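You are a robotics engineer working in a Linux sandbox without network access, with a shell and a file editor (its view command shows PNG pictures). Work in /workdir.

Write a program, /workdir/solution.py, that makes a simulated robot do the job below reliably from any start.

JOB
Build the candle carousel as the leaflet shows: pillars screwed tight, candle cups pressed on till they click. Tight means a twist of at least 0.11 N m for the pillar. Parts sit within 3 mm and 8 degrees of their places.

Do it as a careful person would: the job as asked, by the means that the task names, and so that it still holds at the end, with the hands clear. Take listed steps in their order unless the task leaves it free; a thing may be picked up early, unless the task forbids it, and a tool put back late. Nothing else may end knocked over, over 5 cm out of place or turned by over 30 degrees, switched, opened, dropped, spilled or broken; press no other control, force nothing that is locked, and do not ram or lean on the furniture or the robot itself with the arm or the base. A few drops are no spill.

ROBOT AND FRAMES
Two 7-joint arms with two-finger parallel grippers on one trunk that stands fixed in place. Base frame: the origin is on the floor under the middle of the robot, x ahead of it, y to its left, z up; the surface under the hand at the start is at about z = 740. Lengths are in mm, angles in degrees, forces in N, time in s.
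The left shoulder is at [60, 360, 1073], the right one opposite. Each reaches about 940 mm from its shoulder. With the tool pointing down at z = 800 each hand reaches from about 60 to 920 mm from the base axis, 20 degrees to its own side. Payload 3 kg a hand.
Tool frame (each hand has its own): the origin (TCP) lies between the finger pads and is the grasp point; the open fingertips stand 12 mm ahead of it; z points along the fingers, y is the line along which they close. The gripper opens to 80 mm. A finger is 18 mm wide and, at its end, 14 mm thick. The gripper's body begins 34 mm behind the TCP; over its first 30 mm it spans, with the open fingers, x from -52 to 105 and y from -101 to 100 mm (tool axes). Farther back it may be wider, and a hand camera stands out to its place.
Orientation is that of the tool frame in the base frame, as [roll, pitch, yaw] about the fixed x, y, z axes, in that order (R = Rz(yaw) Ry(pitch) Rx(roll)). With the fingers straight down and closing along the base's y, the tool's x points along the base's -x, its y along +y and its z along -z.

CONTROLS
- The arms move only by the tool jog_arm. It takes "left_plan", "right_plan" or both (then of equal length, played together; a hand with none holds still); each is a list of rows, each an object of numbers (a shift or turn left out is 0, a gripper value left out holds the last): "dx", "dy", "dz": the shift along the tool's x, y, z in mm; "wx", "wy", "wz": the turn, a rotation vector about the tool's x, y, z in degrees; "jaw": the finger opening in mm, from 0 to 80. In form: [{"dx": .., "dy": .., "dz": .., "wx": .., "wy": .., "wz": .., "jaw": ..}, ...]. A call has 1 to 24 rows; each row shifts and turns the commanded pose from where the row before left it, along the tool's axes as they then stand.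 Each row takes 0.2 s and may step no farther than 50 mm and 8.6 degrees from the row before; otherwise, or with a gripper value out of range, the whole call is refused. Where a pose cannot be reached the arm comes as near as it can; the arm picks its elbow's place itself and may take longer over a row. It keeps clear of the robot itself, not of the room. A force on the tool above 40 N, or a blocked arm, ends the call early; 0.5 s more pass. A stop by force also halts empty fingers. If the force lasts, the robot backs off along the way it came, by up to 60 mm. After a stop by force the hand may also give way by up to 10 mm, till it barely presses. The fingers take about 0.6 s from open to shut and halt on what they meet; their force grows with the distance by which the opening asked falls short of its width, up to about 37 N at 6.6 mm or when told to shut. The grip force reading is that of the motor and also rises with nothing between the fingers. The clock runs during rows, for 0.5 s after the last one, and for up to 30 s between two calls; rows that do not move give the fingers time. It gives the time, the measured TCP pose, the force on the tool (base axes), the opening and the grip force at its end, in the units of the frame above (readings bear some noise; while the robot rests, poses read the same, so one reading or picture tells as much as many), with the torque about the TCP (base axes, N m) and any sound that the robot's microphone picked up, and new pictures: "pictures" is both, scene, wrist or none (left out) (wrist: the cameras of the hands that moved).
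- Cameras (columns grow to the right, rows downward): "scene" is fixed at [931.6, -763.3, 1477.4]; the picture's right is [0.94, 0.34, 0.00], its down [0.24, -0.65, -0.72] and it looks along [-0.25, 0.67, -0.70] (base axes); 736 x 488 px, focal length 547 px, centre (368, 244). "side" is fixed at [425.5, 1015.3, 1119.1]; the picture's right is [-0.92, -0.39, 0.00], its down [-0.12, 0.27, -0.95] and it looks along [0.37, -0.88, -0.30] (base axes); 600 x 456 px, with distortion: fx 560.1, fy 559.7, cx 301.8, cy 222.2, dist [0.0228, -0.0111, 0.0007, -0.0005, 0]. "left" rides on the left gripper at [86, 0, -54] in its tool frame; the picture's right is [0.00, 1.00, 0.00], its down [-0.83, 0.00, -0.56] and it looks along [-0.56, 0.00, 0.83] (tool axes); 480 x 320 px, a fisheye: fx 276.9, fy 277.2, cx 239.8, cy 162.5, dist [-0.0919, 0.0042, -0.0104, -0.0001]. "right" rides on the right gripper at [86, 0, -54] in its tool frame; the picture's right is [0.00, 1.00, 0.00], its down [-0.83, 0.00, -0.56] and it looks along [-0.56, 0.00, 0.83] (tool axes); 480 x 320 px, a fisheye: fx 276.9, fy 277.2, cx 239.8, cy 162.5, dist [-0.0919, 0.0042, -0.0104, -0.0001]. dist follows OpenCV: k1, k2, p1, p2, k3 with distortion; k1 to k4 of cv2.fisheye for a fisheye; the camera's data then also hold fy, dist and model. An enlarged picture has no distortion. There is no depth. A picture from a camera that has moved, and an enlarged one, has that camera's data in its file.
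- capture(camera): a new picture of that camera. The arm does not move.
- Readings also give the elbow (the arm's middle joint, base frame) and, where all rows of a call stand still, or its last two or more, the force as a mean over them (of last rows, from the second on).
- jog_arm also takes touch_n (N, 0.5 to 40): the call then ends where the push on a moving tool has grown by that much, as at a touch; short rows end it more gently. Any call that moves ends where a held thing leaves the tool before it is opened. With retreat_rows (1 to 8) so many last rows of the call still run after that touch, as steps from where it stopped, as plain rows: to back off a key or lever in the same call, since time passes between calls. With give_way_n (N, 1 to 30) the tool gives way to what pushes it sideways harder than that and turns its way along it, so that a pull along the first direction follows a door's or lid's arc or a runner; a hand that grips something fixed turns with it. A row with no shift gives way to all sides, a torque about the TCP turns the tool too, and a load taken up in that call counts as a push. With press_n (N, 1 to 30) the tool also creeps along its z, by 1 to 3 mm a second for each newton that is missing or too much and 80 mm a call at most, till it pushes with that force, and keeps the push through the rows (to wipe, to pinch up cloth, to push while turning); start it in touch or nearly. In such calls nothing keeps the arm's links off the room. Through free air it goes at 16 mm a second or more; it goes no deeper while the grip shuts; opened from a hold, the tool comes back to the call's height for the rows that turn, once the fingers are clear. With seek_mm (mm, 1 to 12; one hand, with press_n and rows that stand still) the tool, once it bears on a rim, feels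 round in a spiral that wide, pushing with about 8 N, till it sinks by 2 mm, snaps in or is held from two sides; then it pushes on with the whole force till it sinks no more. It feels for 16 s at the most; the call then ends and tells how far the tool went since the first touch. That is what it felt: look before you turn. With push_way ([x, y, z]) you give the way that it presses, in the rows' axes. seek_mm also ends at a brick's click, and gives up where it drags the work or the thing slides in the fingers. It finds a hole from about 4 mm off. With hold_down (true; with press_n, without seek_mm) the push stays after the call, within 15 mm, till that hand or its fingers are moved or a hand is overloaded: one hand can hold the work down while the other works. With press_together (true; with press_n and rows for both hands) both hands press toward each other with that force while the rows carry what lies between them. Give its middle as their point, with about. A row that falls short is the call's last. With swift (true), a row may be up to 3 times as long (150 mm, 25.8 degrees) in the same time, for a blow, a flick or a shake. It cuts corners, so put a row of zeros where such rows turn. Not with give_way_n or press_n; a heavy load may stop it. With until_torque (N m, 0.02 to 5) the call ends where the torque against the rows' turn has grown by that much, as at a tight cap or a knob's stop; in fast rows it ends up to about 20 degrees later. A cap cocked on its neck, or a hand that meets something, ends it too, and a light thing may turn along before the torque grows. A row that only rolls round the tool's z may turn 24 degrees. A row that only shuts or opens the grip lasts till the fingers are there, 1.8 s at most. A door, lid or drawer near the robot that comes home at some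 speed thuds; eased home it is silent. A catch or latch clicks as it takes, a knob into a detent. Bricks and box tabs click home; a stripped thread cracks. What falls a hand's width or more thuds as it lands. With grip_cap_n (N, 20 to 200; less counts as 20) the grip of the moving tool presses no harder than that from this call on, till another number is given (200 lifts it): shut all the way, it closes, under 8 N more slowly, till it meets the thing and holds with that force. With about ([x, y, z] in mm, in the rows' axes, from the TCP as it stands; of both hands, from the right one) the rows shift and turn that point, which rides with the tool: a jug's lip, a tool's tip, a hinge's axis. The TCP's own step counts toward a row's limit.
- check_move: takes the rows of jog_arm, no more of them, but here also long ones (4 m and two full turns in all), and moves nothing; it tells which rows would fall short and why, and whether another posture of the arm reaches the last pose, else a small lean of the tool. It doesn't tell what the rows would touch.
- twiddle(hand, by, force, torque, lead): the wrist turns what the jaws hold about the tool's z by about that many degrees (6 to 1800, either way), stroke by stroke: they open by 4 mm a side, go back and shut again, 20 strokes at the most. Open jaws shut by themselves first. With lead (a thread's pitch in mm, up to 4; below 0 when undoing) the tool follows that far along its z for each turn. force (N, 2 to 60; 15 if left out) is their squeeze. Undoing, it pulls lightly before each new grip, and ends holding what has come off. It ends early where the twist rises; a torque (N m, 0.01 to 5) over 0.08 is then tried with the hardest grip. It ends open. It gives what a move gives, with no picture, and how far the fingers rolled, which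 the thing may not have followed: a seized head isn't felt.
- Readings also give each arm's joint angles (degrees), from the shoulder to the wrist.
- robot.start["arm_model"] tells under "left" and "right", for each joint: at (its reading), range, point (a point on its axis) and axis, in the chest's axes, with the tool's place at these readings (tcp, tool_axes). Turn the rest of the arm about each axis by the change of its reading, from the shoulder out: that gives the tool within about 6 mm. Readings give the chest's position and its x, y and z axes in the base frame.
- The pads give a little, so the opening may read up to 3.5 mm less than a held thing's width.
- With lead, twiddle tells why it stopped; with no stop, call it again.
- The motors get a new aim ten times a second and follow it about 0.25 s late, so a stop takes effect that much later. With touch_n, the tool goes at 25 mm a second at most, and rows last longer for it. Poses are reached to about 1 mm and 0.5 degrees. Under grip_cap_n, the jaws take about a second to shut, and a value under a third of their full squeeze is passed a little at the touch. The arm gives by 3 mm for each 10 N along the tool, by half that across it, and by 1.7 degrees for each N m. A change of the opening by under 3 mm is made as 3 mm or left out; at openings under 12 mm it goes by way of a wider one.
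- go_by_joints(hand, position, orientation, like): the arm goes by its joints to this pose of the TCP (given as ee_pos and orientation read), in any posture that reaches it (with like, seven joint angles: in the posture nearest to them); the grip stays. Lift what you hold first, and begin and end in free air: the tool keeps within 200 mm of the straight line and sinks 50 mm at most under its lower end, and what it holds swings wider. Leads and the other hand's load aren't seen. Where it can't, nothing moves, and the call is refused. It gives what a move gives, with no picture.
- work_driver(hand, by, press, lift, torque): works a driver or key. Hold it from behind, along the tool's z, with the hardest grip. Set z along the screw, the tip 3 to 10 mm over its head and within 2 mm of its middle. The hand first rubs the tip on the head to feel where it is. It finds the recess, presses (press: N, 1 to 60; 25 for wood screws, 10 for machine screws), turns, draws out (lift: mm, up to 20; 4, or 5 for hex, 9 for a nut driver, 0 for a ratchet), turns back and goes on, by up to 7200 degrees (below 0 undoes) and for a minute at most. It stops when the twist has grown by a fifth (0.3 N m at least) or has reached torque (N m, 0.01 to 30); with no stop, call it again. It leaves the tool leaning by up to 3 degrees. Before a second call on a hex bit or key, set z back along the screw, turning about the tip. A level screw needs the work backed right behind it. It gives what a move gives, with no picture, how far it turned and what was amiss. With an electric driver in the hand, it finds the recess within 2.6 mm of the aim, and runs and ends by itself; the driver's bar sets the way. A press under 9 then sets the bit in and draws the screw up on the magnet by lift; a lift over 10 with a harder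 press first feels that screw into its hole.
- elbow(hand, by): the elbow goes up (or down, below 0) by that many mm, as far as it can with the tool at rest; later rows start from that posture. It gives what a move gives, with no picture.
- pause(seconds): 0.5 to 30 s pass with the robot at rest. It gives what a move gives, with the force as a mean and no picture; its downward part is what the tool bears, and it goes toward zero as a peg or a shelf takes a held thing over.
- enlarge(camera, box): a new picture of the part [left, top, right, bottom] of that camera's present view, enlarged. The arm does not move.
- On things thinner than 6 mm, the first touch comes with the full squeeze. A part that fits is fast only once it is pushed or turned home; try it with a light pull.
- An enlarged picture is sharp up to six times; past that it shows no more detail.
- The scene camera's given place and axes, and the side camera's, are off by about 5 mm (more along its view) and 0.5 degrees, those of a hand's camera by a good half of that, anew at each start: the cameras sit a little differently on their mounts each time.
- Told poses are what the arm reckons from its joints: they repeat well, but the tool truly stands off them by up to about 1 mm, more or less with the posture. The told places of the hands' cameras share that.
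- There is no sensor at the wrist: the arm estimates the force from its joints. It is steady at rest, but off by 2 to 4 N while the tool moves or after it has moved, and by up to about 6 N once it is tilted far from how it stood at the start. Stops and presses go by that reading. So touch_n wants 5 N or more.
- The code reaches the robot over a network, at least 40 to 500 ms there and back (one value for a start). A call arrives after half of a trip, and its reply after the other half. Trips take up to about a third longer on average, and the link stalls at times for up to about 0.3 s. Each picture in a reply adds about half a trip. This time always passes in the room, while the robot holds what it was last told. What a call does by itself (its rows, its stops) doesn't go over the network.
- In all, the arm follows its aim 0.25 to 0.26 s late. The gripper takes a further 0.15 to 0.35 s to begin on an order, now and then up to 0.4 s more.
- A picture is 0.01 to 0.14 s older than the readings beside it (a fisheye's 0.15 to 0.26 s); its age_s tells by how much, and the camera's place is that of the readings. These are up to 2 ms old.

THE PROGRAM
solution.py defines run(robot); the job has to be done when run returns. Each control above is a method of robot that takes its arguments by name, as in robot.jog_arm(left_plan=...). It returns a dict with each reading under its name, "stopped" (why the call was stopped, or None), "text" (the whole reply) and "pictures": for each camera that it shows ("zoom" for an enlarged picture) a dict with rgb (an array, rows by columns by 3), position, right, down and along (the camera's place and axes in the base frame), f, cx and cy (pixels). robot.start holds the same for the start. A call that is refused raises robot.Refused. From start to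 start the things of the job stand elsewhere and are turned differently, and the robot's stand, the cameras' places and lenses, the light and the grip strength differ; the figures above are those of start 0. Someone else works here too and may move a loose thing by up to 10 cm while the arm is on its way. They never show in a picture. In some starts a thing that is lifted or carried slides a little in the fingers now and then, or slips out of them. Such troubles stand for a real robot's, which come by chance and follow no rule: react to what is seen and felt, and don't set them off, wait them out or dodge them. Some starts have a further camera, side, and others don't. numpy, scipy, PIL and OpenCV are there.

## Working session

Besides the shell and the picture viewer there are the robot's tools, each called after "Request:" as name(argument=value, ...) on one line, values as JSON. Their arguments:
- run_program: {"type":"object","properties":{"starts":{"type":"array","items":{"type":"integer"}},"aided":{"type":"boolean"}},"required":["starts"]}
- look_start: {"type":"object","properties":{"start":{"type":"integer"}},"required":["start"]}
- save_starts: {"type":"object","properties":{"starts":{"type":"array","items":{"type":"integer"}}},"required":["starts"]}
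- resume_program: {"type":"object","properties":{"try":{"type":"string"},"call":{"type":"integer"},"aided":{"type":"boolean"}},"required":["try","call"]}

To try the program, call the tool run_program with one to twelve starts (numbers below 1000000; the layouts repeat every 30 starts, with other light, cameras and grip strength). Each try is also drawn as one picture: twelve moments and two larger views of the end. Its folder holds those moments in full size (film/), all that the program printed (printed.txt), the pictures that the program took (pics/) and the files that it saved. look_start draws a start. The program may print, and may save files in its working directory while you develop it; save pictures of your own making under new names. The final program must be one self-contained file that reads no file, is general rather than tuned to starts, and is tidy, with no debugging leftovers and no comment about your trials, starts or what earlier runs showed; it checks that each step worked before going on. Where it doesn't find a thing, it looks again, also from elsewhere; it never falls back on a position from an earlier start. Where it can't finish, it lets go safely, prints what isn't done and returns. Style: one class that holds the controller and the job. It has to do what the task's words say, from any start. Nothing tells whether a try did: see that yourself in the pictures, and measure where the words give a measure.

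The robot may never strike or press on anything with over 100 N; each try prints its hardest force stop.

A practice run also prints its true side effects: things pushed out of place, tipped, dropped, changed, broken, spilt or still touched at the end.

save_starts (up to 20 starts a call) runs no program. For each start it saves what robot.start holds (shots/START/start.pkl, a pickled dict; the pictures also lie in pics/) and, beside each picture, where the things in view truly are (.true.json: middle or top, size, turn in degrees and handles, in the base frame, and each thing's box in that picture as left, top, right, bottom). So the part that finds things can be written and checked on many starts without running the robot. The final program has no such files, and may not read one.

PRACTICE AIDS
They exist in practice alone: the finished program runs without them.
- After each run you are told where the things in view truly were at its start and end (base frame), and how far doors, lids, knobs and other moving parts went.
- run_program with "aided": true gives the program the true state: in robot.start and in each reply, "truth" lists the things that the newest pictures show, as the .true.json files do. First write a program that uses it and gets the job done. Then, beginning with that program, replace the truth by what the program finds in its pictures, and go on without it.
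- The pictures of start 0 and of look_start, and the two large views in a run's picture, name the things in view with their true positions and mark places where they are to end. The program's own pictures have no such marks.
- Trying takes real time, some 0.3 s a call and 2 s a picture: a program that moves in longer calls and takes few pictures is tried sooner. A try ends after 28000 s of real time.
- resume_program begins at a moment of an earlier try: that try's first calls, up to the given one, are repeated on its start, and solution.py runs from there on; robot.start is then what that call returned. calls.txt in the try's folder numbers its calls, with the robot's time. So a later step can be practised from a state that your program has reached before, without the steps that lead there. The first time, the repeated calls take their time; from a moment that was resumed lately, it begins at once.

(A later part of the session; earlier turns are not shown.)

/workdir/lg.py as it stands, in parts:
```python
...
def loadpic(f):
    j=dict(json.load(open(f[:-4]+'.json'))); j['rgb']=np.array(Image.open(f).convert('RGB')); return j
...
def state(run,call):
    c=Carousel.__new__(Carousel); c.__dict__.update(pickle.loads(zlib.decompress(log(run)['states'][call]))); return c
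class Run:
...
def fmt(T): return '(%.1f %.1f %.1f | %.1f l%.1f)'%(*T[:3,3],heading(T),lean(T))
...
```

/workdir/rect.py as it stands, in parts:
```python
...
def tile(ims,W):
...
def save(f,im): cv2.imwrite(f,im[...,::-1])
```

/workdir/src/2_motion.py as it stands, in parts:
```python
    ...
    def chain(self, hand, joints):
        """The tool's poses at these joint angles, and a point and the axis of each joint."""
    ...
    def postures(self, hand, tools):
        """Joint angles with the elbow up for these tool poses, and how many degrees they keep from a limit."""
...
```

```bash
cd /workdir && cat src/9_dev.py mk.py m_full.py p.sh lg.py dev.py; ls
```

```text
import pickle, time, traceback, base64, zlib
KIND={'carousel base':'base','carousel platter':'platter','dog figure':'dog','doghouse figure':'house','fir tree figure':'tree','crossbeam':'beam','fan wheel':'fan','red candle':'candle','pillar':'pillar','candle cup':'cup'}
class Proxy:
    def __init__(s,r,n): s.r=r; s.n=n; s.start=r.start; s.Refused=r.Refused; s.truth=r.start.get('truth',[]); s.last=None
    def __getattr__(s,name):
        f=getattr(s.r,name)
        def g(**kw):
            s.n+=1; r=f(**kw); s.last=r
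            if r.get('truth') and name=='capture': s.truth=r['truth']
            if name=='twiddle': print('   #%d'%s.n,'twiddle',r[kw['hand']+'_ee_pos'],r['text'][r['text'].find('fingers rolled'):][:300].replace('\n',' '))
            if name=='jog_arm':
                h='left' if 'left_plan' in kw else 'right'; o={k:v for k,v in kw.items() if 'plan' not in k and k!='push_way'}
                extra=[l for l in r['text'].split('\n') if any(w in l for w in('sound','click','heard','since','thud','crack','left the','slid','short'))]
                if r['stopped'] or 'press_n' in kw or extra: print('   #%d'%s.n,h,o,r[h+'_ee_pos'],'F',r[h+'_wrist_force'],'Mz',r[h+'_moment'][2],'w',r[h+'_opening'],(r['stopped'] or '')[:110].replace('stopped in ','').replace('the force on the tool changed by as much as was asked; the commanded pose now lies on','touch'),extra)
            return r
        return g
def fmt(T): return '(%.1f %.1f %.1f | %.1f l%.1f)'%(*T[:3,3],heading(T),lean(T))
class Dev(Carousel):
    log=[]; states={}
    def say(s,*a): print('#%d t%.0f'%(s.robot.n,s.reading['time_s']),*a)
    def view_from(s,hand,pic):
        v=super().view_from(hand,pic); v.tag=dict(call=s.robot.n,hand=hand,tool=s.tool(hand),opening=s.reading[hand+'_opening'],corr=s.corrections[hand],zoom=pic.get('model')!='fisheye',green=s.greens.get(hand)); return v
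    def err(s,item,T):
        L=[t for t in s.robot.truth if KIND.get(t['name'])==item.kind]; e=''
        if L:
            m=(T@shift(2*(item.kind=='dog'),0,shape(item.kind).middle[2]))[:3,3]
            t=min(L,key=lambda t:np.linalg.norm(t['centre']-m)); d=m-t['centre']
            if np.hypot(*d[:2])<40: e='err %.1f %.1f %.1f'%tuple(d)+(' yaw %.1f'%wrap(heading(T)-t['yaw'],PERIODS.get(item.kind,180)) if item.kind in(*PERIODS,'beam') else '')
        return e
    def locate(s,item,views,spread,frame=None,starts=(np.eye(4),),focus=None):
        before=item.pose; snap=[(p.serial,p.kind,p.pose,p.holder and p.holder.serial,p.fast) for p in s.parts]
        q,T=super().locate(item,views,spread,frame,starts,focus)
        s.log.append(dict(views=[v.tag for v in views],parts=snap,item=item.serial,held=s.held and s.held.serial,after=T,q=q,spread=spread,frame=frame,truth=s.robot.truth,focus=bool(focus)))
        s.say('  fit',item.kind,'held' if item is s.held else '','Z' if views[0].tag['zoom'] else 'W','F' if focus else '','q%.2f'%q,fmt(T),'d',np.round((T-before)[:3,3],1),s.err(item,T))
        try:
            v=views[-1]; im=(255*(v.rgb/255.)**.7).astype(np.uint8); P,n=s.outline(v,[new_part(item.kind,T)],s.besides(item)); uv=s.project(v,P)
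            for u,w in uv: im[int(round(w)),int(round(u))]=(0,255,255)
            if not v.tag['zoom'] and len(uv): a0=np.maximum(uv.min(0)-25,0).astype(int);b0=(uv.max(0)+25).astype(int); im=im[a0[1]:b0[1],a0[0]:b0[0]]
            cv2.imwrite('ov_%04d_%s.jpg'%(v.tag['call'],item.kind),im[...,::-1],[1,90])
        except Exception as x: pass
        return q,T
    def measure_held(s,view,slides=True):
        b=s.held.pose; super().measure_held(view,slides); s.say('  HELD',s.held.kind,fmt(s.held.pose),'d',np.round((s.held.pose-b)[:3,3],1),s.err(s.held,s.held.pose) if not view.tag['zoom'] else '')
    def press(s,hand,force,rows,**o):
        r=super().press(hand,force,rows,**o)
        if s.held and getattr(s,'goal',None) is not None: s.say('  PROUD',s.held.kind,force,np.round((s.held.pose-s.goal)[[2,0,1],3],1))
        return r
    def foot_tint(s,view):
        r=super().foot_tint(view); s.say('  tint %.2f'%r); return r
    def pick(s,item,plan,rise=30):
        t=item.pose@plan.grasp; s.say('PICK',item.kind,plan.hand,'score %.1f az %.0f tilt %.0f'%(getattr(plan,'score',0),heading(t),np.degrees(np.arcsin(t[2,0]))),fmt(item.pose)); super().pick(item,plan,rise); s.say('  opening',s.reading[plan.hand+'_opening'],s.reading[plan.hand+'_grip_force'],'joints',s.reading[plan.hand+'_joint angles'])
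    def touch_down(s,goal):
        s.goal=goal; e=np.round((s.held.pose-goal)[:2,3],1); super().touch_down(goal); t=s.tool(s.active); s.say('  touch %.1f'%(s.held.pose-goal)[2,3],'off',e,np.round((s.held.pose-goal)[:2,3],1),'az %.0f'%heading(t))
    def glide(s,hand,poses,*a,**k):
        n=s.robot.n
        try: return super().glide(hand,poses,*a,**k)
        finally:
            e=(s.tool(hand)-poses[-1])[:3,3]
            if np.linalg.norm(e)>1.5 or (s.robot.n>n+1 and len(poses)<3): s.say('  glide calls',s.robot.n-n,'err',np.round(e,1),s.reading[hand+'_joint angles'])
    def release(s,holder=None):
        s.say('  release',s.held.kind,fmt(s.held.pose)); super().release(holder)
    def snapshot(s,what):
        d={k:v for k,v in s.__dict__.items() if k not in('robot','reading','seats')}
        d['lenses']={h:dict(l,rgb=np.zeros(l['rgb'].shape,np.uint8)) for h,l in s.lenses.items()}
        s.states[s.robot.n]=zlib.compress(pickle.dumps(d)); s.say('=====',what,'cpu %.0f'%time.process_time())
        pickle.dump(dict(log=s.log,states=s.states),open('log.pkl','wb'))
    def mount(s,kind,*a): s.snapshot(kind); return super().mount(kind,*a)
    def draw_base_near(s): s.snapshot('base'); return super().draw_base_near()
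    def work(s):
        s.snapshot('work')
        if s.reading['time_s']>LIMIT: raise SystemExit
        try: return super().work()
        except Exception as e:
            s.say('!!!!!',e if type(e) is RuntimeError else traceback.format_exc()[-900:]); s.snapshot('mishap')
            s.mishaps=getattr(s,'mishaps',0)+1
            if s.mishaps>MISHAPS: raise SystemExit
            raise
    def let_go(s):
        try: return super().let_go()
        except Exception as e: s.say('!!!!! let_go',e if type(e) is RuntimeError else traceback.format_exc()[-900:]); raise
    def find(s,item,views):
        super().find(item,views); s.say('FOUND',item.kind,fmt(item.pose),'seen %.2f'%s.seen(item,views),s.err(item,item.pose))
LIMIT,MISHAPS=2200,6
def run(robot):
    if STATE:
        c=Dev.__new__(Dev); c.__dict__.update(pickle.loads(zlib.decompress(base64.b64decode(STATE)))); c.robot=Proxy(robot,CALL); c.reading=dict(robot.start); c.mishaps=0
    else: c=Dev(Proxy(robot,0))
    try: main(c)
    except BaseException: print(traceback.format_exc()[-900:])
    c.snapshot('end')
    print(' '*TAIL)
import sys,glob,pickle,base64,zlib
from types import SimpleNamespace
import numpy as np
# mk.py main.py [try call] 
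src=''.join(open(f).read() for f in sorted(glob.glob('/workdir/src/[0-8]_*.py')))+open('/workdir/src/9_dev.py').read()
st,call='',0
if len(sys.argv)>3:
    call=int(sys.argv[3]); L=pickle.load(open(f'/workdir/runs/{sys.argv[2]}/log.pkl','rb'))
    if call in L['states']: st=L['states'][call]
    else:
        d=pickle.loads(zlib.decompress(L['states'][max(k for k in L['states'] if k<call)]))
        e=[e for e in L['log'] if e['views'][-1]['call']==call][-1]; P={p.serial:p for p in d['parts']}; tag=e['views'][-1]
        for n,k,p,h,f in e["parts"]: P[n].pose=p; P[n].holder=P.get(h); P[n].fast=f
        P[e['item']].pose=e['after']; d['active']=tag['hand']; d['aims'][tag['hand']]=tag['tool']; d['held']=P.get(e['held'])
        if d['held']: d['grasp']=np.linalg.inv(d['held'].pose)@tag['tool']
        st=zlib.compress(pickle.dumps(d))
    st=base64.b64encode(st).decode()
open('/workdir/solution.py','w').write(src+f'STATE,CALL,TAIL={st!r},{call},2500\n'+open(sys.argv[1]).read())
def main(c):
    c.run()
#!/bin/bash
# p.sh run from_call to_call [grep -v pattern]
awk -v a=$2 -v b=$3 '{ if (match($0,/#[0-9]+/)) n=substr($0,RSTART+1,RLENGTH-1)+0; if (n>=a && n<=b) print }' runs/$1/printed.txt | grep -v '^ *$' | sed -e 's/the force on the tool changed by as much as was.*/TOUCH/; s/ (right hand)//; s/ (left hand)//; s/  */ /g; s/ \[\]$//' | grep -v -e "${4:-zzzz}" | cut -c1-${W:-190}
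from dev import *
import json,zlib,os,sys
from PIL import Image
def pics(run): return sorted(glob.glob(f'/workdir/runs/{run}/pics/*.png'),key=lambda f:int(os.path.basename(f).split('_')[0]))
def loadpic(f):
    j=dict(json.load(open(f[:-4]+'.json'))); j['rgb']=np.array(Image.open(f).convert('RGB')); return j
def log(run): return pickle.load(open(f'/workdir/runs/{run}/log.pkl','rb'))
def state(run,call):
    c=Carousel.__new__(Carousel); c.__dict__.update(pickle.loads(zlib.decompress(log(run)['states'][call]))); return c
class Run:
    def __init__(s,name):
        s.name=name; G=log(name); s.L=G['log']; s.S=G['states']
        calls=[int(l.split()[0]) for l in open(f'/workdir/runs/{name}/calls.txt') if l.split()[-1] in('capture','enlarge')]
        fs=[f for f in pics(name) if not os.path.basename(f).startswith('000')]
        s.file=dict(zip(calls[-len(fs):] if len(fs)<len(calls) else calls,fs)); s.cache={}
        s.last=pickle.loads(zlib.decompress(s.S[max(s.S)]))
    def view(s,tag,label=False):
        if tag['call'] not in s.cache:
            if len(s.cache)>8: s.cache.clear()
            s.cache[tag['call']]=C.make_view(loadpic(s.file[tag['call']]),tag['corr'],C.hand_parts(tag['tool'],tag['opening']))
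        v=s.cache[tag['call']]; v.tag=tag
        if label and not hasattr(v,'labels'): C.label(v,s.last['greens'][tag['hand']])
        return v
    def parts(s,e):
        P={t[0]:SimpleNamespace(serial=t[0],kind=t[1],pose=t[2].copy(),holder=t[3],fast=len(t)>4 and t[4],doubtful=False) for t in e['parts']}
        for p in P.values(): p.holder=P.get(p.holder) if p.holder is not None else None
        return P
    def kind(s,e): return [t[1] for t in e['parts'] if t[0]==e['item']][0]
    def find(s,call,kind): return [e for e in s.L if e['views'][-1]['call']==call and s.kind(e)==kind]
    def ctl(s,e,label=False,cls=None):
        c=(cls or Carousel).__new__(cls or Carousel); c.__dict__.update(s.last); P=s.parts(e); c.parts=list(P.values())
        tag=e['views'][-1]; c.active=tag['hand']; c.held=P.get(e['held']); c.tool=lambda h:tag['tool']; c.reading={c.active+'_opening':tag['opening']}
        if c.held: c.grasp=np.linalg.inv(c.held.pose)@tag['tool']
        return c,P[e['item']],[s.view(t,label) for t in e['views']]
def fmt(T): return '(%.1f %.1f %.1f | %.1f l%.1f)'%(*T[:3,3],heading(T),lean(T))
def true_of(e,kind,T):
    L=[t for t in e['truth'] if KIND.get(t['name'])==kind]
    m=carry(T,shape(kind).middle)
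    return min(L,key=lambda t:np.linalg.norm(t['centre']-m)) if L else None
RUNS21=[f'021_start{k}' for k in (120,121,123,125,127,131,132,135,137,140,143,146)]
import pickle,glob,numpy as np,cv2,time
exec(''.join(open(f).read() for f in sorted(glob.glob('/workdir/src/[0-8]_*.py'))))
part=new_part
from rect import tile,save
C=Carousel.__new__(Carousel)
KS=(30,31,32,34,37,42,44,49,51,54,55,56)
def load(k): return pickle.load(open(f'/workdir/runs/012_start{k}/data.pkl','rb'))
def T44(pR):
    T=np.eye(4);T[:3,3]=pR[0];T[:3,:3]=pR[1];return T
def draw(view,parts,screens=(),sc=1,gamma=.7,crop=False):
    im=(255*(view.rgb/255.)**gamma).astype(np.uint8); im=cv2.resize(im,None,fx=sc,fy=sc,interpolation=cv2.INTER_CUBIC)
    P,n=C.outline(view,parts,screens); uv=(C.project(view,P)+.5)*sc-.5
    for u,v in uv: im[int(round(v)),int(round(u))]=(0,255,255)
    if crop and len(uv):
        a=np.maximum(uv.min(0)-15,0).astype(int);b=(uv.max(0)+15).astype(int); im=im[a[1]:b[1],a[0]:b[0]]
    return im
KIND={'carousel base':'base','carousel platter':'platter','dog figure':'dog','doghouse figure':'house','fir tree figure':'tree','crossbeam':'beam','fan wheel':'fan','red candle':'candle','pillar':'pillar','candle cup':'cup'}
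def tpart(t):
    p=shift(t['centre'][0],t['centre'][1],t['foot_top_z'][0])@turn(z=t['yaw']); k=KIND[t['name']]
    return part(k,p@shift(-2) if k=='dog' else p)
from scipy.spatial import cKDTree
def refine(kind,build,par,items,sig=None,iters=6,first=True):
    """items: list of dict(parts,views,spread,frame,screens); joint GN over shape parameters"""
    names=list(par); x0=np.array([par[n] for n in names],float); x=x0.copy(); sg=np.array([(sig or {}).get(n,1.) for n in names])
    def setp(x): SOLIDS[kind]=build(SimpleNamespace(**dict(zip(names,x)))); shape.cache_clear()
    for it in items: it['o']=[p.pose for p in it['parts']]; it.setdefault('screens',()); it.setdefault('frame',it['parts'][0].pose)
    for k in range(iters):
        setp(x); Q=[]
        for it in items:
            for p,o in zip(it['parts'],it['o']): p.pose=o
            it['q']=C.fit(it['parts'],it['views'],it['spread'],it['screens'],it['frame']); Q.append(it['q'])
            it['tr']=C.traces(it['views'],it['parts'],it['screens'],it['frame'],np.array(it['spread'],float),None); it['J']=[[] for _ in it['tr']]
        for j in range(len(x)):
            y=x.copy(); y[j]+=.1; setp(y)
            for it in items:
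                for (v,px,n,f),J in zip(it['tr'],it['J']):
                    P2,n2=C.outline(v,it['parts'],it['screens']); p2=C.project(v,P2)
                    e=lambda p,n:np.c_[p,15*(n[:,0]**2-n[:,1]**2),30*n.prod(1)]
                    d,i=cKDTree(e(p2,n2)).query(e(px,n)); m=n+n2[i]*np.sign((n*n2[i]).sum(1))[:,None]; m/=np.linalg.norm(m,axis=1)[:,None]
                    dd=((p2[i]-px)*m).sum(1); J.append(np.where((d<6)&(np.abs(dd)>.01),dd,0)*10)
        A=np.diag(1/sg**2); b=(x0-x)/sg**2; w0=[4,3,2,1.5][min(k,3)] if first else 1.5
        for it in items:
            n_=len(x); M=np.zeros((n_+6,n_+6)); M[n_:,n_:]=4*np.eye(6); r=np.zeros(n_+6)
            D=np.linalg.inv(it['frame'])@it['parts'][0].pose@np.linalg.inv(it['o'][0])@it['frame']
            it['step']=np.r_[D[:3,3],Rotation.from_matrix(D[:3,:3]).as_rotvec(degrees=True)]
            r[n_:]=-4*it['step']/np.maximum(it['spread'],1e-6)*(np.array(it['spread'])>0)
            for (v,px,n,f),J in zip(it['tr'],it['J']):
                g,c=C.nearest_edges(v,px,n,w0); w=.3*c/(1+(g/w0)**2)**2
                R=np.c_[np.array(J).T,np.einsum('ni,nij->nj',n,f)]; M+=(R.T*w)@R; r+=(R.T*w)@g
            K=M[:n_,n_:]@np.linalg.inv(M[n_:,n_:]); A+=M[:n_,:n_]-K@M[n_:,:n_]; b+=r[:n_]-K@r[n_:]
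        x+=np.clip(np.linalg.solve(A,b),-1,1)
    setp(x); print(kind,'q',np.round([np.min(Q),np.mean(Q)],2),{n:round(float(v),2) for n,v in zip(names,x)})
    return dict(zip(names,x))
def calib(pics,T,w=80):
    V=[C.make_view(p) for p in pics]; H=C.hand_parts(T,w); o=H[0].pose; F=V[0].camera
    q=C.fit(H[:2],V,(6,6,11,0,0,.6),H[2:],F); return np.linalg.inv(F)@o@np.linalg.inv(H[0].pose)@F,q
def sview(s,cal): return C.make_view(s['pic'],cal,C.hand_parts(T44(s['pose']),s['opening']))

_s=pickle.load(open('/workdir/shots/0/start.pkl','rb')); C.arms=_s['arm_model']; C.chest=shift(*_s['chest position']); C.table=740
__pycache__
cal.pkl
dev.py
e1.py
f0.txt
f1.txt
fake.py
lay.py
lg.py
m_e1.py
m_full.py
m_part.py
m_survey.py
mk.py
mont.py
p.sh
pics
prof.out
rect.py
runs
shots
solution.py
src
src_bak1
start0
t1.py
t10.py
t11.py
t12.py
t13.py
t14.py
t15.py
t16.py
t17.py
t18.py
t19.py
t2.py
t3.py
t4.py
t4p.py
t5.py
t6.py
t7.py
t8.py
t9.py
xlib.py
```

```bash
cd /workdir && sed -n 1,30p src/1_vision.py; echo ......; sed -n 1,5p src/3_move.py | head -3; wc -l src/*; grep -n "def " src/3_move.py src/4_job.py | sed -n 1,80p
```

```text
class Carousel:
    """The controller and the job. A step that goes wrong raises RuntimeError, and is tried again after a new look."""

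    def __init__(self, robot):
        self.robot, self.reading = robot, dict(robot.start)
        self.arms, self.chest = robot.start['arm_model'], shift(*robot.start['chest position'])
        self.lenses = {hand: robot.start['pictures'][hand] for hand in HANDS}
        self.aims = {hand: self.tool(hand) for hand in HANDS}
        self.mounts = {hand: np.linalg.inv(self.tool(hand)) @ self.camera_pose(self.lenses[hand]) for hand in HANDS}
        self.corrections = {hand: np.eye(4) for hand in HANDS}
        self.greens, self.surveys = {}, 0
        self.table, self.inland, self.site = 740, None, None
        self.active, self.held, self.grasp, self.origin = None, None, None, None
        self.opened, self.bare_tint = 80, 0.0
        self.parts = [new_part(kind, NOWHERE) for kind in KINDS]
        rack = self.the('rack')
        self.parts += [new_part(kind, rack.pose @ slot, rack)
                       for kind, slots in (('pillar', SPIKES), ('candle', HOLDERS)) for slot in slots]

    def the(self, kind):
        return next(item for item in self.parts if item.kind == kind)

    def stack(self, item):
        """The part and all that stands on it."""
        return [item] + [upper for other in self.parts if other.holder is item for upper in self.stack(other)]

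    def besides(self, *items):
        return [item for item in self.parts if item not in items]

    def put_at(self, item, pose):
......

    # ------------------------------------------------------------------ moving

  242 src/0_head.py
  315 src/1_vision.py
   96 src/2_motion.py
  199 src/3_move.py
  548 src/4_job.py
   93 src/9_dev.py
 1493 total
src/3_move.py:4:    def tool(self, hand):
src/3_move.py:9:    def jog(self, hand, rows, **options):
src/3_move.py:22:    def move(self, hand, poses, pace=45, **options):
src/3_move.py:35:    def glide(self, hand, poses, pace=45, **options):
src/3_move.py:45:    def jaws(self, hand, opening, **options):
src/3_move.py:49:    def headroom(self, hand, tools, joints, margin):
src/3_move.py:57:    def travel(self, hand, goal, least=0.0):
src/3_move.py:69:    def lookout(self, hand, straight_down):
src/3_move.py:74:    def park(self, hand):
src/3_move.py:77:    def use(self, hand):
src/3_move.py:84:    def press(self, hand, force, rows, **options):
src/3_move.py:91:    def view_from(self, hand, picture):
src/3_move.py:95:    def wide_view(self, hand):
src/3_move.py:101:    def close_view(self, hand, points):
src/3_move.py:110:    def calibrate(self, hand):
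src/3_move.py:122:    def locate(self, item, views, spread, frame=None, starts=(np.eye(4),), focus=None):
src/3_move.py:132:    def measure(self, item, *details, **options):
src/3_move.py:138:    def orient(self, item, views, within=180, off=6):
src/3_move.py:149:    def seen(self, item, views):
src/3_move.py:152:    def glance(self, hand):
src/3_move.py:161:    def survey(self):
src/3_move.py:180:    def find(self, item, views):
src/4_job.py:5:    def gape(item, rough=False):
src/4_job.py:9:    def eases(self, item, pose, maps, rough=True):
src/4_job.py:18:    def pair(self, item, take, leave):
src/4_job.py:30:    def plan(self, item, goal):
src/4_job.py:34:    def free_spots(self, item, hands, avoid=()):
src/4_job.py:40:        def distance(point):
src/4_job.py:56:    def roomy_pose(self, item, hand, grasp, attitudes, maps, angles=range(0, 360, 15)):
src/4_job.py:66:    def set_aside(self, item, goal=None, avoid=()):
src/4_job.py:89:    def make_way(self, item, goal):
src/4_job.py:104:    def is_loose(self, item):
src/4_job.py:107:    def stand_up(self, item):
src/4_job.py:133:    def inspect(self, item):
src/4_job.py:152:    def pick(self, item, plan, rise=30):
src/4_job.py:174:    def measure_held(self, view, slides=True):
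src/4_job.py:192:    def lift(self, height):
src/4_job.py:195:    def touch_down(self, goal):
src/4_job.py:203:    def release(self, holder=None):
src/4_job.py:209:    def set_down(self, pose, azimuth):
src/4_job.py:219:    def let_go(self):
src/4_job.py:240:    def slide(self, item, goal, rise):
src/4_job.py:260:    def fetch(self, items, holder, seat):
src/4_job.py:273:    def sight_seat(self, holder, seat, view, spread):
src/4_job.py:275:        def near(points):
src/4_job.py:280:    def foot_tint(self, view):
src/4_job.py:287:    def line_up(self, holder, seat):
src/4_job.py:310:    def is_seated(self, goal):
src/4_job.py:325:    def insert(self, holder, seat):
src/4_job.py:352:    def in_the_way(self, site):
src/4_job.py:364:    def choose_site(self):
src/4_job.py:366:        def trouble(spot):
src/4_job.py:381:    def draw_base_near(self):
src/4_job.py:396:    def wind_back(self, collar, angle):
src/4_job.py:406:    def twist(self, angle):
src/4_job.py:412:    def screw(self, pillar, strokes):
src/4_job.py:438:    def tighten(self, pillar):
src/4_job.py:447:    def present_ring(self, item, platter, seat):
src/4_job.py:465:    def square_platter(self):
src/4_job.py:472:    def mount(self, kind, holder, seat):
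src/4_job.py:497:    def empty_seats(self):
src/4_job.py:508:    def slack_pillars(self):
src/4_job.py:511:    def work(self):
src/4_job.py:530:    def run(self):
```

```bash
cd /workdir && sed -n 240,290p src/4_job.py; cat t13.py t16.py t18.py
```

```text
    def slide(self, item, goal, rise):
        """Carries the base, or turns the platter, along a low and straight way."""
        holder, angle, way = item.holder, wrap(heading(goal) - heading(item.pose)), (goal - item.pose)[:3, 3]
        shares = np.linspace(0, 1, 3 + int(abs(angle) / 14))
        path = np.array([shift(*way * share) @ item.pose @ turn(z=angle * share) for share in shares])
        maps = self.relief(self.besides(*self.stack(item)))
        eases = np.min([self.eases(item, pose, maps, False) for pose in path], 0)
        plan = self.pair(item, eases, eases)
        if plan.score <= 0:
            return False
        self.pick(item, plan, 0)
        self.glide(plan.hand, shift(z=rise) @ path @ self.grasp, 15)
        if rise:
            self.touch_down(goal)
        self.put_at(item, goal)
        self.release(holder)
        self.lift(70 if rise else 10)
        self.orient(item, [self.glance(plan.hand)], 180 if rise else 0, 6 if rise else 2)
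        return True

    def fetch(self, items, holder, seat):
        """Takes up the handiest of these parts so that it can go to the seat; returns the seat, with its like turn."""
        for _ in range(7):
            goal = holder.pose @ seat
            options = [(self.plan(item, goal), item) for item in items]
            plan, item = max(options, key=lambda option: option[0].score * (1 + option[1].pose[1, 3] / 2000))
            if plan.score > 0:
                self.pick(item, plan)
                return seat @ plan.turn
            if not any(self.set_aside(item, goal) for item in items) and not any(self.make_way(item, goal) for item in items):
                break
        raise RuntimeError(f'no way was found to bring the {items[0].kind} to its place')

    def sight_seat(self, holder, seat, view, spread):
        """Where a close view shows a stud, a peg, a ring or a cup."""
        def near(points):
            return np.linalg.norm(points[:, :2] - seat[:2, 3], axis=1) < 15.5

        return self.locate(holder, [view], spread, holder.pose @ seat, focus=near)[1] @ seat

    def foot_tint(self, view):
        """How blue, against red, the view is low on the held figure's foot. The ring is bluer than the foot."""
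        front = shift(*self.held.pose[:3, 3]) @ turn(z=heading(self.tool(self.active)))
        points = carry(front, [polar(11, angle, z)[:3, 3] for angle in range(-40, 41, 10) for z in (2.2, 3, 3.8)])
        red, _, blue = self.sample(view.rgb, self.project(view, points)[None])[0].T
        return np.median(np.log((blue + 4) / (red + 4)))

    def line_up(self, holder, seat):
        """Looks at the seat and at the held part; returns the pose that the part is to be brought to."""
        item, hand, goal = self.held, self.active, holder.pose @ seat
        hover = shift(z=DEPTHS[item.kind] + 22) @ goal @ self.grasp
from lg import *
R=Run('021_start146'); e=R.find(37,'base')[-1]; c,b,V=R.ctl(e)
o=b.pose
for a in np.arange(-6,7,1.):
    t=new_part('base',o@turn(z=a)); F=shift(*o[:3,3])
    tr=c.traces(V,[t],c.besides(b),F,np.array([1,1,0,0,0,6.]),lambda p:p[:,2]>20.5); v,px,n,f=tr[0]
    g=c.sample(cv2.GaussianBlur(v.grain,(0,0),.8),px[None])[0]; sc=(g*np.c_[n[:,0]**2-n[:,1]**2,2*n.prod(1)]).sum()
    q=c.fit([t],V,(1,1,0,0,0,6),c.besides(b),F,0,lambda p:p[:,2]>20.5)
    print(a,len(px),'%.1f'%sc,'q %.2f'%q,fmt(t.pose))
from lg import *
SOLIDS['ring']=[('white',lathe((15,0),(15,6))),('white',mouth(13.4,6))]
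SOLIDS['foot']=[FOOT]
ims=[]
def both(c,v,ringpose,footpose,wide):
    F=turn(z=heading(v.tag['tool']))
    held=new_part(c.held.kind,footpose); fr=lambda p:shift(*p[:3,3])@shift(z=4)@F
    f=lambda p:p[:,2]<8.5
    q2=C.fit([held],[v],(5,3,4,5,5,0) if wide else (2,2,2,3,3,0),[],fr(footpose),4000,f)
    q2=C.fit([held],[v],(1.5,1,1.5,3,3,0),[],fr(held.pose),1000,f)
    ring=new_part('ring',ringpose); q=C.fit([ring],[v],(4,4,3,0,0,0) if wide else (3,2,3,0,0,0),[held],fr(ringpose),3000)
    q=C.fit([ring],[v],(1.5,1,1.5,0,0,0),[held],fr(ring.pose),500)
    return ring,held,q,q2
for name in sys.argv[1:] or RUNS21:
    R=Run(name); txt=open(f'runs/{name}/printed.txt').read()
    for e in R.L:
        if R.kind(e)=='platter' and e['focus'] and e['spread'][2]==2:
            c,pl,V=R.ctl(e); t=true_of(e,'platter',pl.pose)
            if not t or abs(t['centre'][2]-849)>1: continue
            v=V[0]; n=v.tag['call']; F=turn(z=heading(v.tag['tool']))[:3,:3]
            ring,held,q,q2=both(c,v,e['frame'].copy(),c.held.pose.copy(),True)
            s='%s %d %-5s q %.2f %.2f foot-old %s lean %.1f'%(name[-3:],n,c.held.kind,q,q2,np.round((held.pose-c.held.pose)[:3,3]@F,1),lean(held.pose))
            n2=min(k for k in R.file if k>n); import re
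            m=re.search(r'#%d t\d+ +tint (\S+)'%n2,txt)
            if m:
                p2=loadpic(R.file[n2]); T1=v.tag['tool']; ee=np.array(eval(re.search(r"#%d \w+ \{'press_n': 6\} (\[.*?\])"%(n2-1),txt)[1])); a1=np.array(loadpic(R.file[n])['position'])-T1[:3,3]; a2=np.array(p2['position'])-ee
                d=shift(*ee)@turn(z=np.degrees(np.arctan2(a2[1],a2[0])-np.arctan2(a1[1],a1[0])))@shift(*-T1[:3,3])
                v2=R.view(dict(v.tag,call=n2,tool=d@v.tag['tool']))
                pred=(d@held.pose-ring.pose)[:3,3]@F
                s+=' | %s pred %s'%('SEAT ' if float(m[1])>-.55 else 'stuck',np.round(pred,1))
                if float(m[1])<-.55:
                    r2,h2,q,q2=both(c,v2,ring.pose.copy(),d@held.pose,False)
                    s+=' seen %s q %.2f %.2f'%(np.round((h2.pose-r2.pose)[:3,3]@F,1),q,q2)
                    ims.append(draw(v2,[r2,h2],[],1)[:300])
            print(s)
save('pics/m1.png',tile(ims[:16],1950))
from lg import *
import re
for name in sys.argv[1:] or RUNS21:
    R=Run(name); out=[]; last=None; n=0; cur=None
    for e in R.L:
        k=R.kind(e); tag=e['views'][-1]
        if e['held']==e['item'] and not tag['zoom'] and tag['call']!=last:
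            last=tag['call']; P=R.parts(e); b=P[e['item']].pose; t=true_of(e,k,b); n+=1
            fin=[x for x in R.L if x['views'][-1]['call']==last and x['item']==e['item'] and x['held']==e['item']]
            F=turn(z=heading(tag['tool']))[:3,:3]
            m=carry(b@shift(2*(k=='dog')),(0,0,shape(k).middle[2]))
            if t is None or np.linalg.norm(t['centre']-m)>45: continue
            d=(t['centre']-m)@F
            if np.linalg.norm(d)>4 or t.get('tilt',0)>5: out.append('%s%d:%s/%s'%(k[:3],last,np.round(d).astype(int),t.get('tilt',0)))
    print(name[-3:],n,*out)
```

```bash
cd /workdir && grep -A14 -n "Traceback" runs/021_start120/printed.txt | head -40; echo; W=170 ./p.sh 021_start131 105 140; echo; W=170 ./p.sh 021_start140 180 196
```

```text
552:#450 t1340 !!!!! Traceback (most recent call last):
553-  File "solution.py", line 1474, in work
554-    try: return super().work()
555-                ~~~~~~~~~~~~^^
556-  File "solution.py", line 1379, in work
557-    self.mount(*self.empty_seats()[0])
558-    ~~~~~~~~~~^^^^^^^^^^^^^^^^^^^^^^^^
559-  File "solution.py", line 1469, in mount
560-    def mount(s,kind,*a): s.snapshot(kind); return super().mount(kind,*a)
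561-                                                   ~~~~~~~~~~~~~^^^^^^^^^
562-  File "solution.py", line 1333, in mount
563-    seat = self.fetch(items, holder, seat)
564-  File "solution.py", line 1117, in fetch
565-    plan, item = max(options, key=lambda option: option[0].score * (1 + option[1].pose[1, 3] / 2000))
566-                 ~~~^^^^^^^^^^^^^^^^^^^^^^^^^^^^^^^^^^^^^^^^^^^^^^^^^^^^^^^^^^^^^^^^^^^^^^^^^^^^^^^^^
--
585:#462 t1389 !!!!! Traceback (most recent call last):
586-  File "solution.py", line 1474, in work
587-    try: return super().work()
588-                ~~~~~~~~~~~~^^
589-  File "solution.py", line 1379, in work
590-    self.mount(*self.empty_seats()[0])
591-    ~~~~~~~~~~^^^^^^^^^^^^^^^^^^^^^^^^
592-  File "solution.py", line 1469, in mount
593-    def mount(s,kind,*a): s.snapshot(kind); return super().mount(kind,*a)
594-                                                   ~~~~~~~~~~~~~^^^^^^^^^
595-  File "solution.py", line 1333, in mount
596-    seat = self.fetch(items, holder, seat)
597-  File "solution.py", line 1117, in fetch
598-    plan, item = max(options, key=lambda option: option[0].score * (1 + option[1].pose[1, 3] / 2000))
599-                 ~~~^^^^^^^^^^^^^^^^^^^^^^^^^^^^^^^^^^^^^^^^^^^^^^^^^^^^^^^^^^^^^^^^^^^^^^^^^^^^^^^^^
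--
614:Traceback (most recent call last):
615-  File "solution.py", line 1490, in run
616-    try: main(c)
617-         ~~~~^^^
618-  File "solution.py", line 1496, in main
619-    c.run()
620-    ~~~~~^^
621-  File "solution.py", line 1387, in run

 #107 right {'touch_n': 6} [592.3, 30.3, 879.6] F [1.2, 2.4, 1.6] Mz -0.1 w 18.3 row 8: TOUCH
#107 t294 touch 2.9 off [-0.5 -0.6] [-0.2 -0.8] az -97
 #108 right {'press_n': 6} [592.4, 30.3, 879.6] F [-0.1, 1.6, 5.2] Mz -0.09 w 18.3
#108 t296 PROUD pillar 6 [ 2.9 -0.1 -0.8]
#111 t300 glide calls 2 err [ 0.2 0.1 -0.4] [26.7, 32.4, 10.5, 102.1, -7.6, 46.2, -42.4]
 #121 twiddle [591.0, 27.8, 879.7] fingers rolled: 110.0 strokes: 3 stopped: the twist at the wrist rose to the torque asked for
 #126 right {'press_n': 9} [591.9, 29.1, 880.7] F [-0.1, -0.9, 9.2] Mz 0.04 w 18.7
 #127 twiddle [591.2, 28.6, 880.9] fingers rolled: 0.0 strokes: 2 stopped: the twist at the wrist rose to the torque asked for
#130 t365 fit base W q0.50 (660.2 33.2 740.0 | 6.1 l0.0) d [-1. -5.4 0. ] err 0.2 -0.8 0.5 yaw 0.1
#130 t365 fit base W q0.50 (660.2 33.2 740.0 | 6.1 l0.0) d [-0. -0. 0.] err 0.2 -0.8 0.5 yaw 0.1
#130 t365 fit base W F q0.49 (660.7 33.7 740.0 | 5.9 l0.0) d [0.4 0.5 0. ] err 0.7 -0.3 0.5 yaw -0.1
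#130 t365 ===== platter cpu 67
#130 t365 PICK platter left score 19.4 az 125 tilt 0 (618.4 223.8 740.0 | 35.3 l0.0)
#134 t380 !!!!! the platter is no longer where it was
#134 t380 ===== mishap cpu 69
Looking again, because the platter is no longer where it was.
#136 t384 ===== work cpu 69

#182 t551 fit platter W q0.41 (665.4 -30.9 764.0 | 3.5 l0.0) d [ 1.8 -0.2 0. ] err 1.4 0.1 0.0 yaw 0.5
#185 t558 fit platter held W q0.40 (665.0 -30.7 764.0 | 3.2 l0.0) d [-0.4 0.3 0. ] err 1.0 -0.7 0.0 yaw 0.2
#185 t558 fit platter held W q0.52 (677.8 -26.6 742.7 | 3.2 l4.0) d [ 12.8 4.1 -21.3] err 8.2 1.5 -21.5 yaw 0.2
#185 t558 fit platter held W q0.56 (677.8 -26.8 742.8 | 1.4 l4.0) d [ 0. -0.3 0.1] err 8.2 1.5 -21.4 yaw -1.6
#185 t558 HELD platter (677.8 -26.8 742.8 | 1.4 l4.0) d [ 12.4 4.1 -21.2] err 8.2 1.5 -21.4 yaw -1.6
#185 t558 opening 7.6 36.9 joints [4.6, 38.2, 29.0, 92.4, -21.6, 55.0, 22.4]
#186 t566 glide calls 1 err [-0.7 1.4 0.5] [-7.0, 42.0, 45.9, 91.7, -37.6, 61.6, -80.1]
#186 t566 release platter (663.6 -30.7 764.0 | 113.3 l0.0)
#188 t570 glide calls 1 err [0.2 1.6 0.8] [-7.7, 38.9, 47.6, 89.7, -34.8, 65.9, -82.4]
#190 t574 glide calls 2 err [ 0.2 -0.3 -0.4] [-8.0, 37.9, 47.8, 89.9, -34.5, 66.2, -82.1]
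#191 t574 fit platter W q0.09 (665.4 -32.7 764.0 | 123.9 l0.0) d [ 1.8 -1.9 0. ] 
#191 t574 fit platter W q0.10 (665.9 -32.6 764.0 | 126.7 l0.0) d [0.5 0.1 0. ] 
#191 t574 PICK tree right score 5.9 az -0 tilt 43 (913.1 -109.2 740.0 | -0.1 l0.0)
 #193 right {} [879.4, -114.9, 865.4] F [-0.6, 1.6, -0.6] Mz -0.16 w 32.6 row 13: the arm was blocked (forearm on something outside); the commanded pose is now
#193 t583 glide calls 1 err [-27.7 -5.7 44.4] [-1.6, 66.5, 32.4, 60.2, -60.2, 37.5, -111.8]
#193 t583 !!!!! the right hand was stopped on its way: stopped in row 13: the arm was blocked (forearm on something outside); the commanded pose is now the measured one
#193 t583 ===== mishap cpu 104
Looking again, because the right hand was stopped on its way: stopped in row 13: the arm was blocked (forearm on something outside); the commanded pose is now the measure
#195 t586 ===== work cpu 104
```

```bash
cd /workdir && W=170 ./p.sh 021_start131 136 150 "fit"; grep -n "platter" runs/021_start131/printed.txt | sed -n 1,14p | cut -c1-150; cat > t20.py <<'E'
from lg import *
R=Run('021_start140'); c=state('021_start140',193)
j=np.array([[-1.6, 66.5, 32.4, 60.2, -60.2, 37.5, -111.8]])
T,P,A=c.chain('right',j); print(np.round(T[0],2)); print(np.round(P[0])); print(np.round(A[0],2))
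j2,sp=c.postures('right',T); print(j2,sp); T2,P2,A2=c.chain('right',j2); print(np.round(P2[0]))
print([ (p.kind,fmt(p.pose)) for p in c.parts if p.kind in('platter','pillar','leaflet','rack')])
E
python3 t20.py; ls runs/021_start140/film | head -20; grep -n "" runs/021_start140/calls.txt | sed -n 190,196p
```

```text
#136 t384 ===== work cpu 69
#148 t414 FOUND platter (590.9 272.8 740.0 | 38.1 l0.0) seen 0.88 err 0.9 -3.2 0.0 yaw 4.1
#148 t414 ===== platter cpu 84
#148 t414 PICK platter left score 19.4 az 128 tilt 0 (590.9 272.8 740.0 | 38.1 l0.0)
10:#17 t32   fit platter  W  q0.00 (-1000.0 0.0 0.0 | 0.0 l0.0) d [0. 0. 0.] 
11:#17 t32   fit platter  W  q0.28 (619.4 225.4 740.0 | -5.0 l0.0) d [-1.6  0.4  0. ] err 1.4 -0.6 0.0 yaw -40.0
12:#18 t32   fit platter  Z  q0.45 (618.4 223.9 740.0 | 36.3 l0.0) d [-1.  -1.5  0. ] err 0.4 -2.1 0.0 yaw 1.3
13:#18 t32   fit platter  Z  q0.43 (618.4 223.8 740.0 | 35.3 l0.0) d [-0. -0.  0.] err 0.4 -2.2 0.0 yaw 0.3
14:#18 t32 FOUND platter (618.4 223.8 740.0 | 35.3 l0.0) seen 0.87 err 0.4 -2.2 0.0 yaw 0.3
132:#130 t365 ===== platter cpu 67
133:#130 t365 PICK platter left score 19.4 az 125 tilt 0 (618.4 223.8 740.0 | 35.3 l0.0)
134:#134 t380 !!!!! the platter is no longer where it was
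136:Looking again, because the platter is no longer where it was.
140:#147 t414   fit platter  W  q0.04 (618.4 223.8 740.0 | 35.3 l0.0) d [0. 0. 0.] 
141:#147 t414   fit platter  W  q0.27 (591.1 274.5 740.0 | -4.7 l0.0) d [0.1 1.5 0. ] err 1.1 -1.5 0.0 yaw -38.7
142:#147 t414   fit platter  W  q0.08 (571.5 248.0 790.1 | -117.0 l105.0) d [-7.1 -7.   0. ] 
143:#148 t414   fit platter  Z  q0.40 (591.0 272.9 740.0 | 34.6 l0.0) d [-0.1 -1.6  0. ] err 1.0 -3.1 0.0 yaw 0.6
144:#148 t414   fit platter  Z  q0.38 (590.9 272.8 740.0 | 38.1 l0.0) d [-0.1 -0.   0. ] err 0.9 -3.2 0.0 yaw 4.1
[[ 8.0000e-01 -3.0000e-01  5.2000e-01  8.7977e+02]
 [-3.4000e-01 -9.4000e-01 -1.0000e-02 -1.1449e+02]
 [ 4.9000e-01 -1.7000e-01 -8.6000e-01  8.6604e+02]
 [ 0.0000e+00  0.0000e+00  0.0000e+00  1.0000e+00]]
[[  60. -360. 1073.]
 [  60. -360. 1073.]
 [ 350. -368. 1199.]
 [ 379. -325. 1135.]
 [ 722. -178. 1014.]
 [ 722. -178. 1014.]
 [ 828. -113.  952.]]
[[ 0.    0.    1.  ]
 [ 0.03  1.    0.  ]
 [ 0.92 -0.03  0.4 ]
 [-0.19  0.85  0.49]
 [ 0.76  0.44 -0.47]
 [-0.63  0.67 -0.39]
 [ 0.52 -0.01 -0.86]]
[[  17.07292141   60.82135777    0.           63.64350409  -20.69267432
    27.28746941 -126.51431575]] [27.28746941]
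[[  60. -360. 1073.]
 [  60. -360. 1073.]
 [ 324. -279. 1227.]
 [ 362. -267. 1155.]
 [ 710. -161. 1006.]
 [ 710. -161. 1006.]
 [ 828. -113.  952.]]
[('leaflet', '(996.0 -80.8 740.0 | -1.0 l0.0)'), ('platter', '(665.9 -32.6 764.0 | 126.7 l0.0)'), ('rack', '(787.0 -271.1 740.0 | -86.9 l0.0)'), ('pillar', '(734.4 -26.6 760.0 | -86.7 l0.0)'), ('pillar', '(592.7 -34.8 760.0 | -56.7 l0.0)')]
00_0s.png
01_52s.png
02_100s.png
03_151s.png
04_187s.png
05_268s.png
06_352s.png
07_506s.png
08_642s.png
09_887s.png
10_1040s.png
11_1169s.png
190:190 573.5 s jog_arm
191:191 574.0 s capture
192:192 578.9 s jog_arm
193:193 582.6 s jog_arm
194:194 583.8 s jog_arm
195:195 586.0 s jog_arm
196:196 592.0 s jog_arm
```

```bash
cd /workdir && W=170 ./p.sh 021_start140 177 181; W=170 ./p.sh 021_start140 196 215 | head -30; python3 - <<'E'
from lg import *
R=Run('021_start140')
ks=[191]+[k for k in sorted(R.file) if k>193][:2]; print(ks)
ims=[loadpic(R.file[k])['rgb'] for k in ks]
ims.append(np.array(Image.open('runs/021_start140/film/08_642s.png').convert('RGB')))
save('pics/m1.png',tile(ims,1500))
E
```

```text
#205 t624 glide calls 2 err [-0.6 0.3 1.7] [-13.6, 9.6, 8.7, 122.6, 4.8, 13.9, -189.6]
#206 t624 fit leaflet W q0.45 (996.5 -83.5 740.0 | -0.9 l0.0) d [ 0.5 -2.7 0. ] 
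#206 t624 fit base W q0.25 (658.8 -29.5 740.0 | 3.7 l0.0) d [-4.8 1.2 0. ] err 1.8 1.5 0.5 yaw -0.3
#206 t624 fit fan W q0.55 (751.7 443.9 740.0 | 29.5 l0.0) d [0.2 0.7 0. ] err -0.3 0.9 0.0 yaw 0.5
#206 t624 fit rack W q0.30 (786.5 -271.5 740.0 | -87.0 l0.0) d [-0.5 -0.4 0. ] 
#206 t624 fit beam W q0.56 (607.3 470.2 740.0 | 94.9 l0.0) d [ 0.1 -0.4 0. ] err 0.3 -0.8 0.0 yaw -0.1
#206 t624 fit cup W q0.23 (711.1 -168.5 740.0 | 0.4 l0.0) d [ 1. -0.3 0. ] err 2.1 0.5 0.0
#206 t624 fit cup W q0.38 (705.9 -341.9 740.0 | 0.1 l0.0) d [ 0.8 -0.1 0. ] err 1.9 2.1 0.0
#206 t624 fit cup W q0.33 (819.2 -463.4 740.0 | 0.0 l0.0) d [1.6 0. 0. ] err 2.2 1.6 0.0
#206 t624 fit cup W q0.31 (881.2 -319.7 740.0 | -0.0 l0.0) d [0.4 0.6 0. ] 
#206 t624 fit tree W q0.23 (913.6 -109.9 740.0 | -0.1 l0.0) d [ 0.5 -0.7 0. ] err 1.6 0.1 0.0
#206 t624 fit house W q0.28 (693.9 -232.8 740.0 | -31.1 l0.0) d [1. 0.5 0. ] err 1.9 1.2 -0.5 yaw -0.1
#206 t624 fit dog W q0.20 (652.7 -359.5 740.0 | -131.0 l0.0) d [ 0.8 -0.2 0. ] err 1.4 1.0 0.5 yaw -1.0
#206 t624 ===== tree cpu 113
#206 t624 PICK tree right score 5.7 az -0 tilt 43 (913.6 -109.9 740.0 | -0.1 l0.0)
#210 t651 glide calls 2 err [-0.5 -0.2 -1.8] [16.0, 73.5, -0.9, 51.3, -37.8, 16.8, -131.1]
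#211 t651 fit tree W q0.36 (913.4 -107.6 740.0 | -0.1 l0.0) d [-0.3 2.4 0. ] err 1.4 2.4 0.0
#213 t658 glide calls 2 err [-0.2 -0.2 0.3] [16.1, 85.2, -0.4, 37.9, -36.1, 18.6, -133.1]
[191, 198, 200]
```

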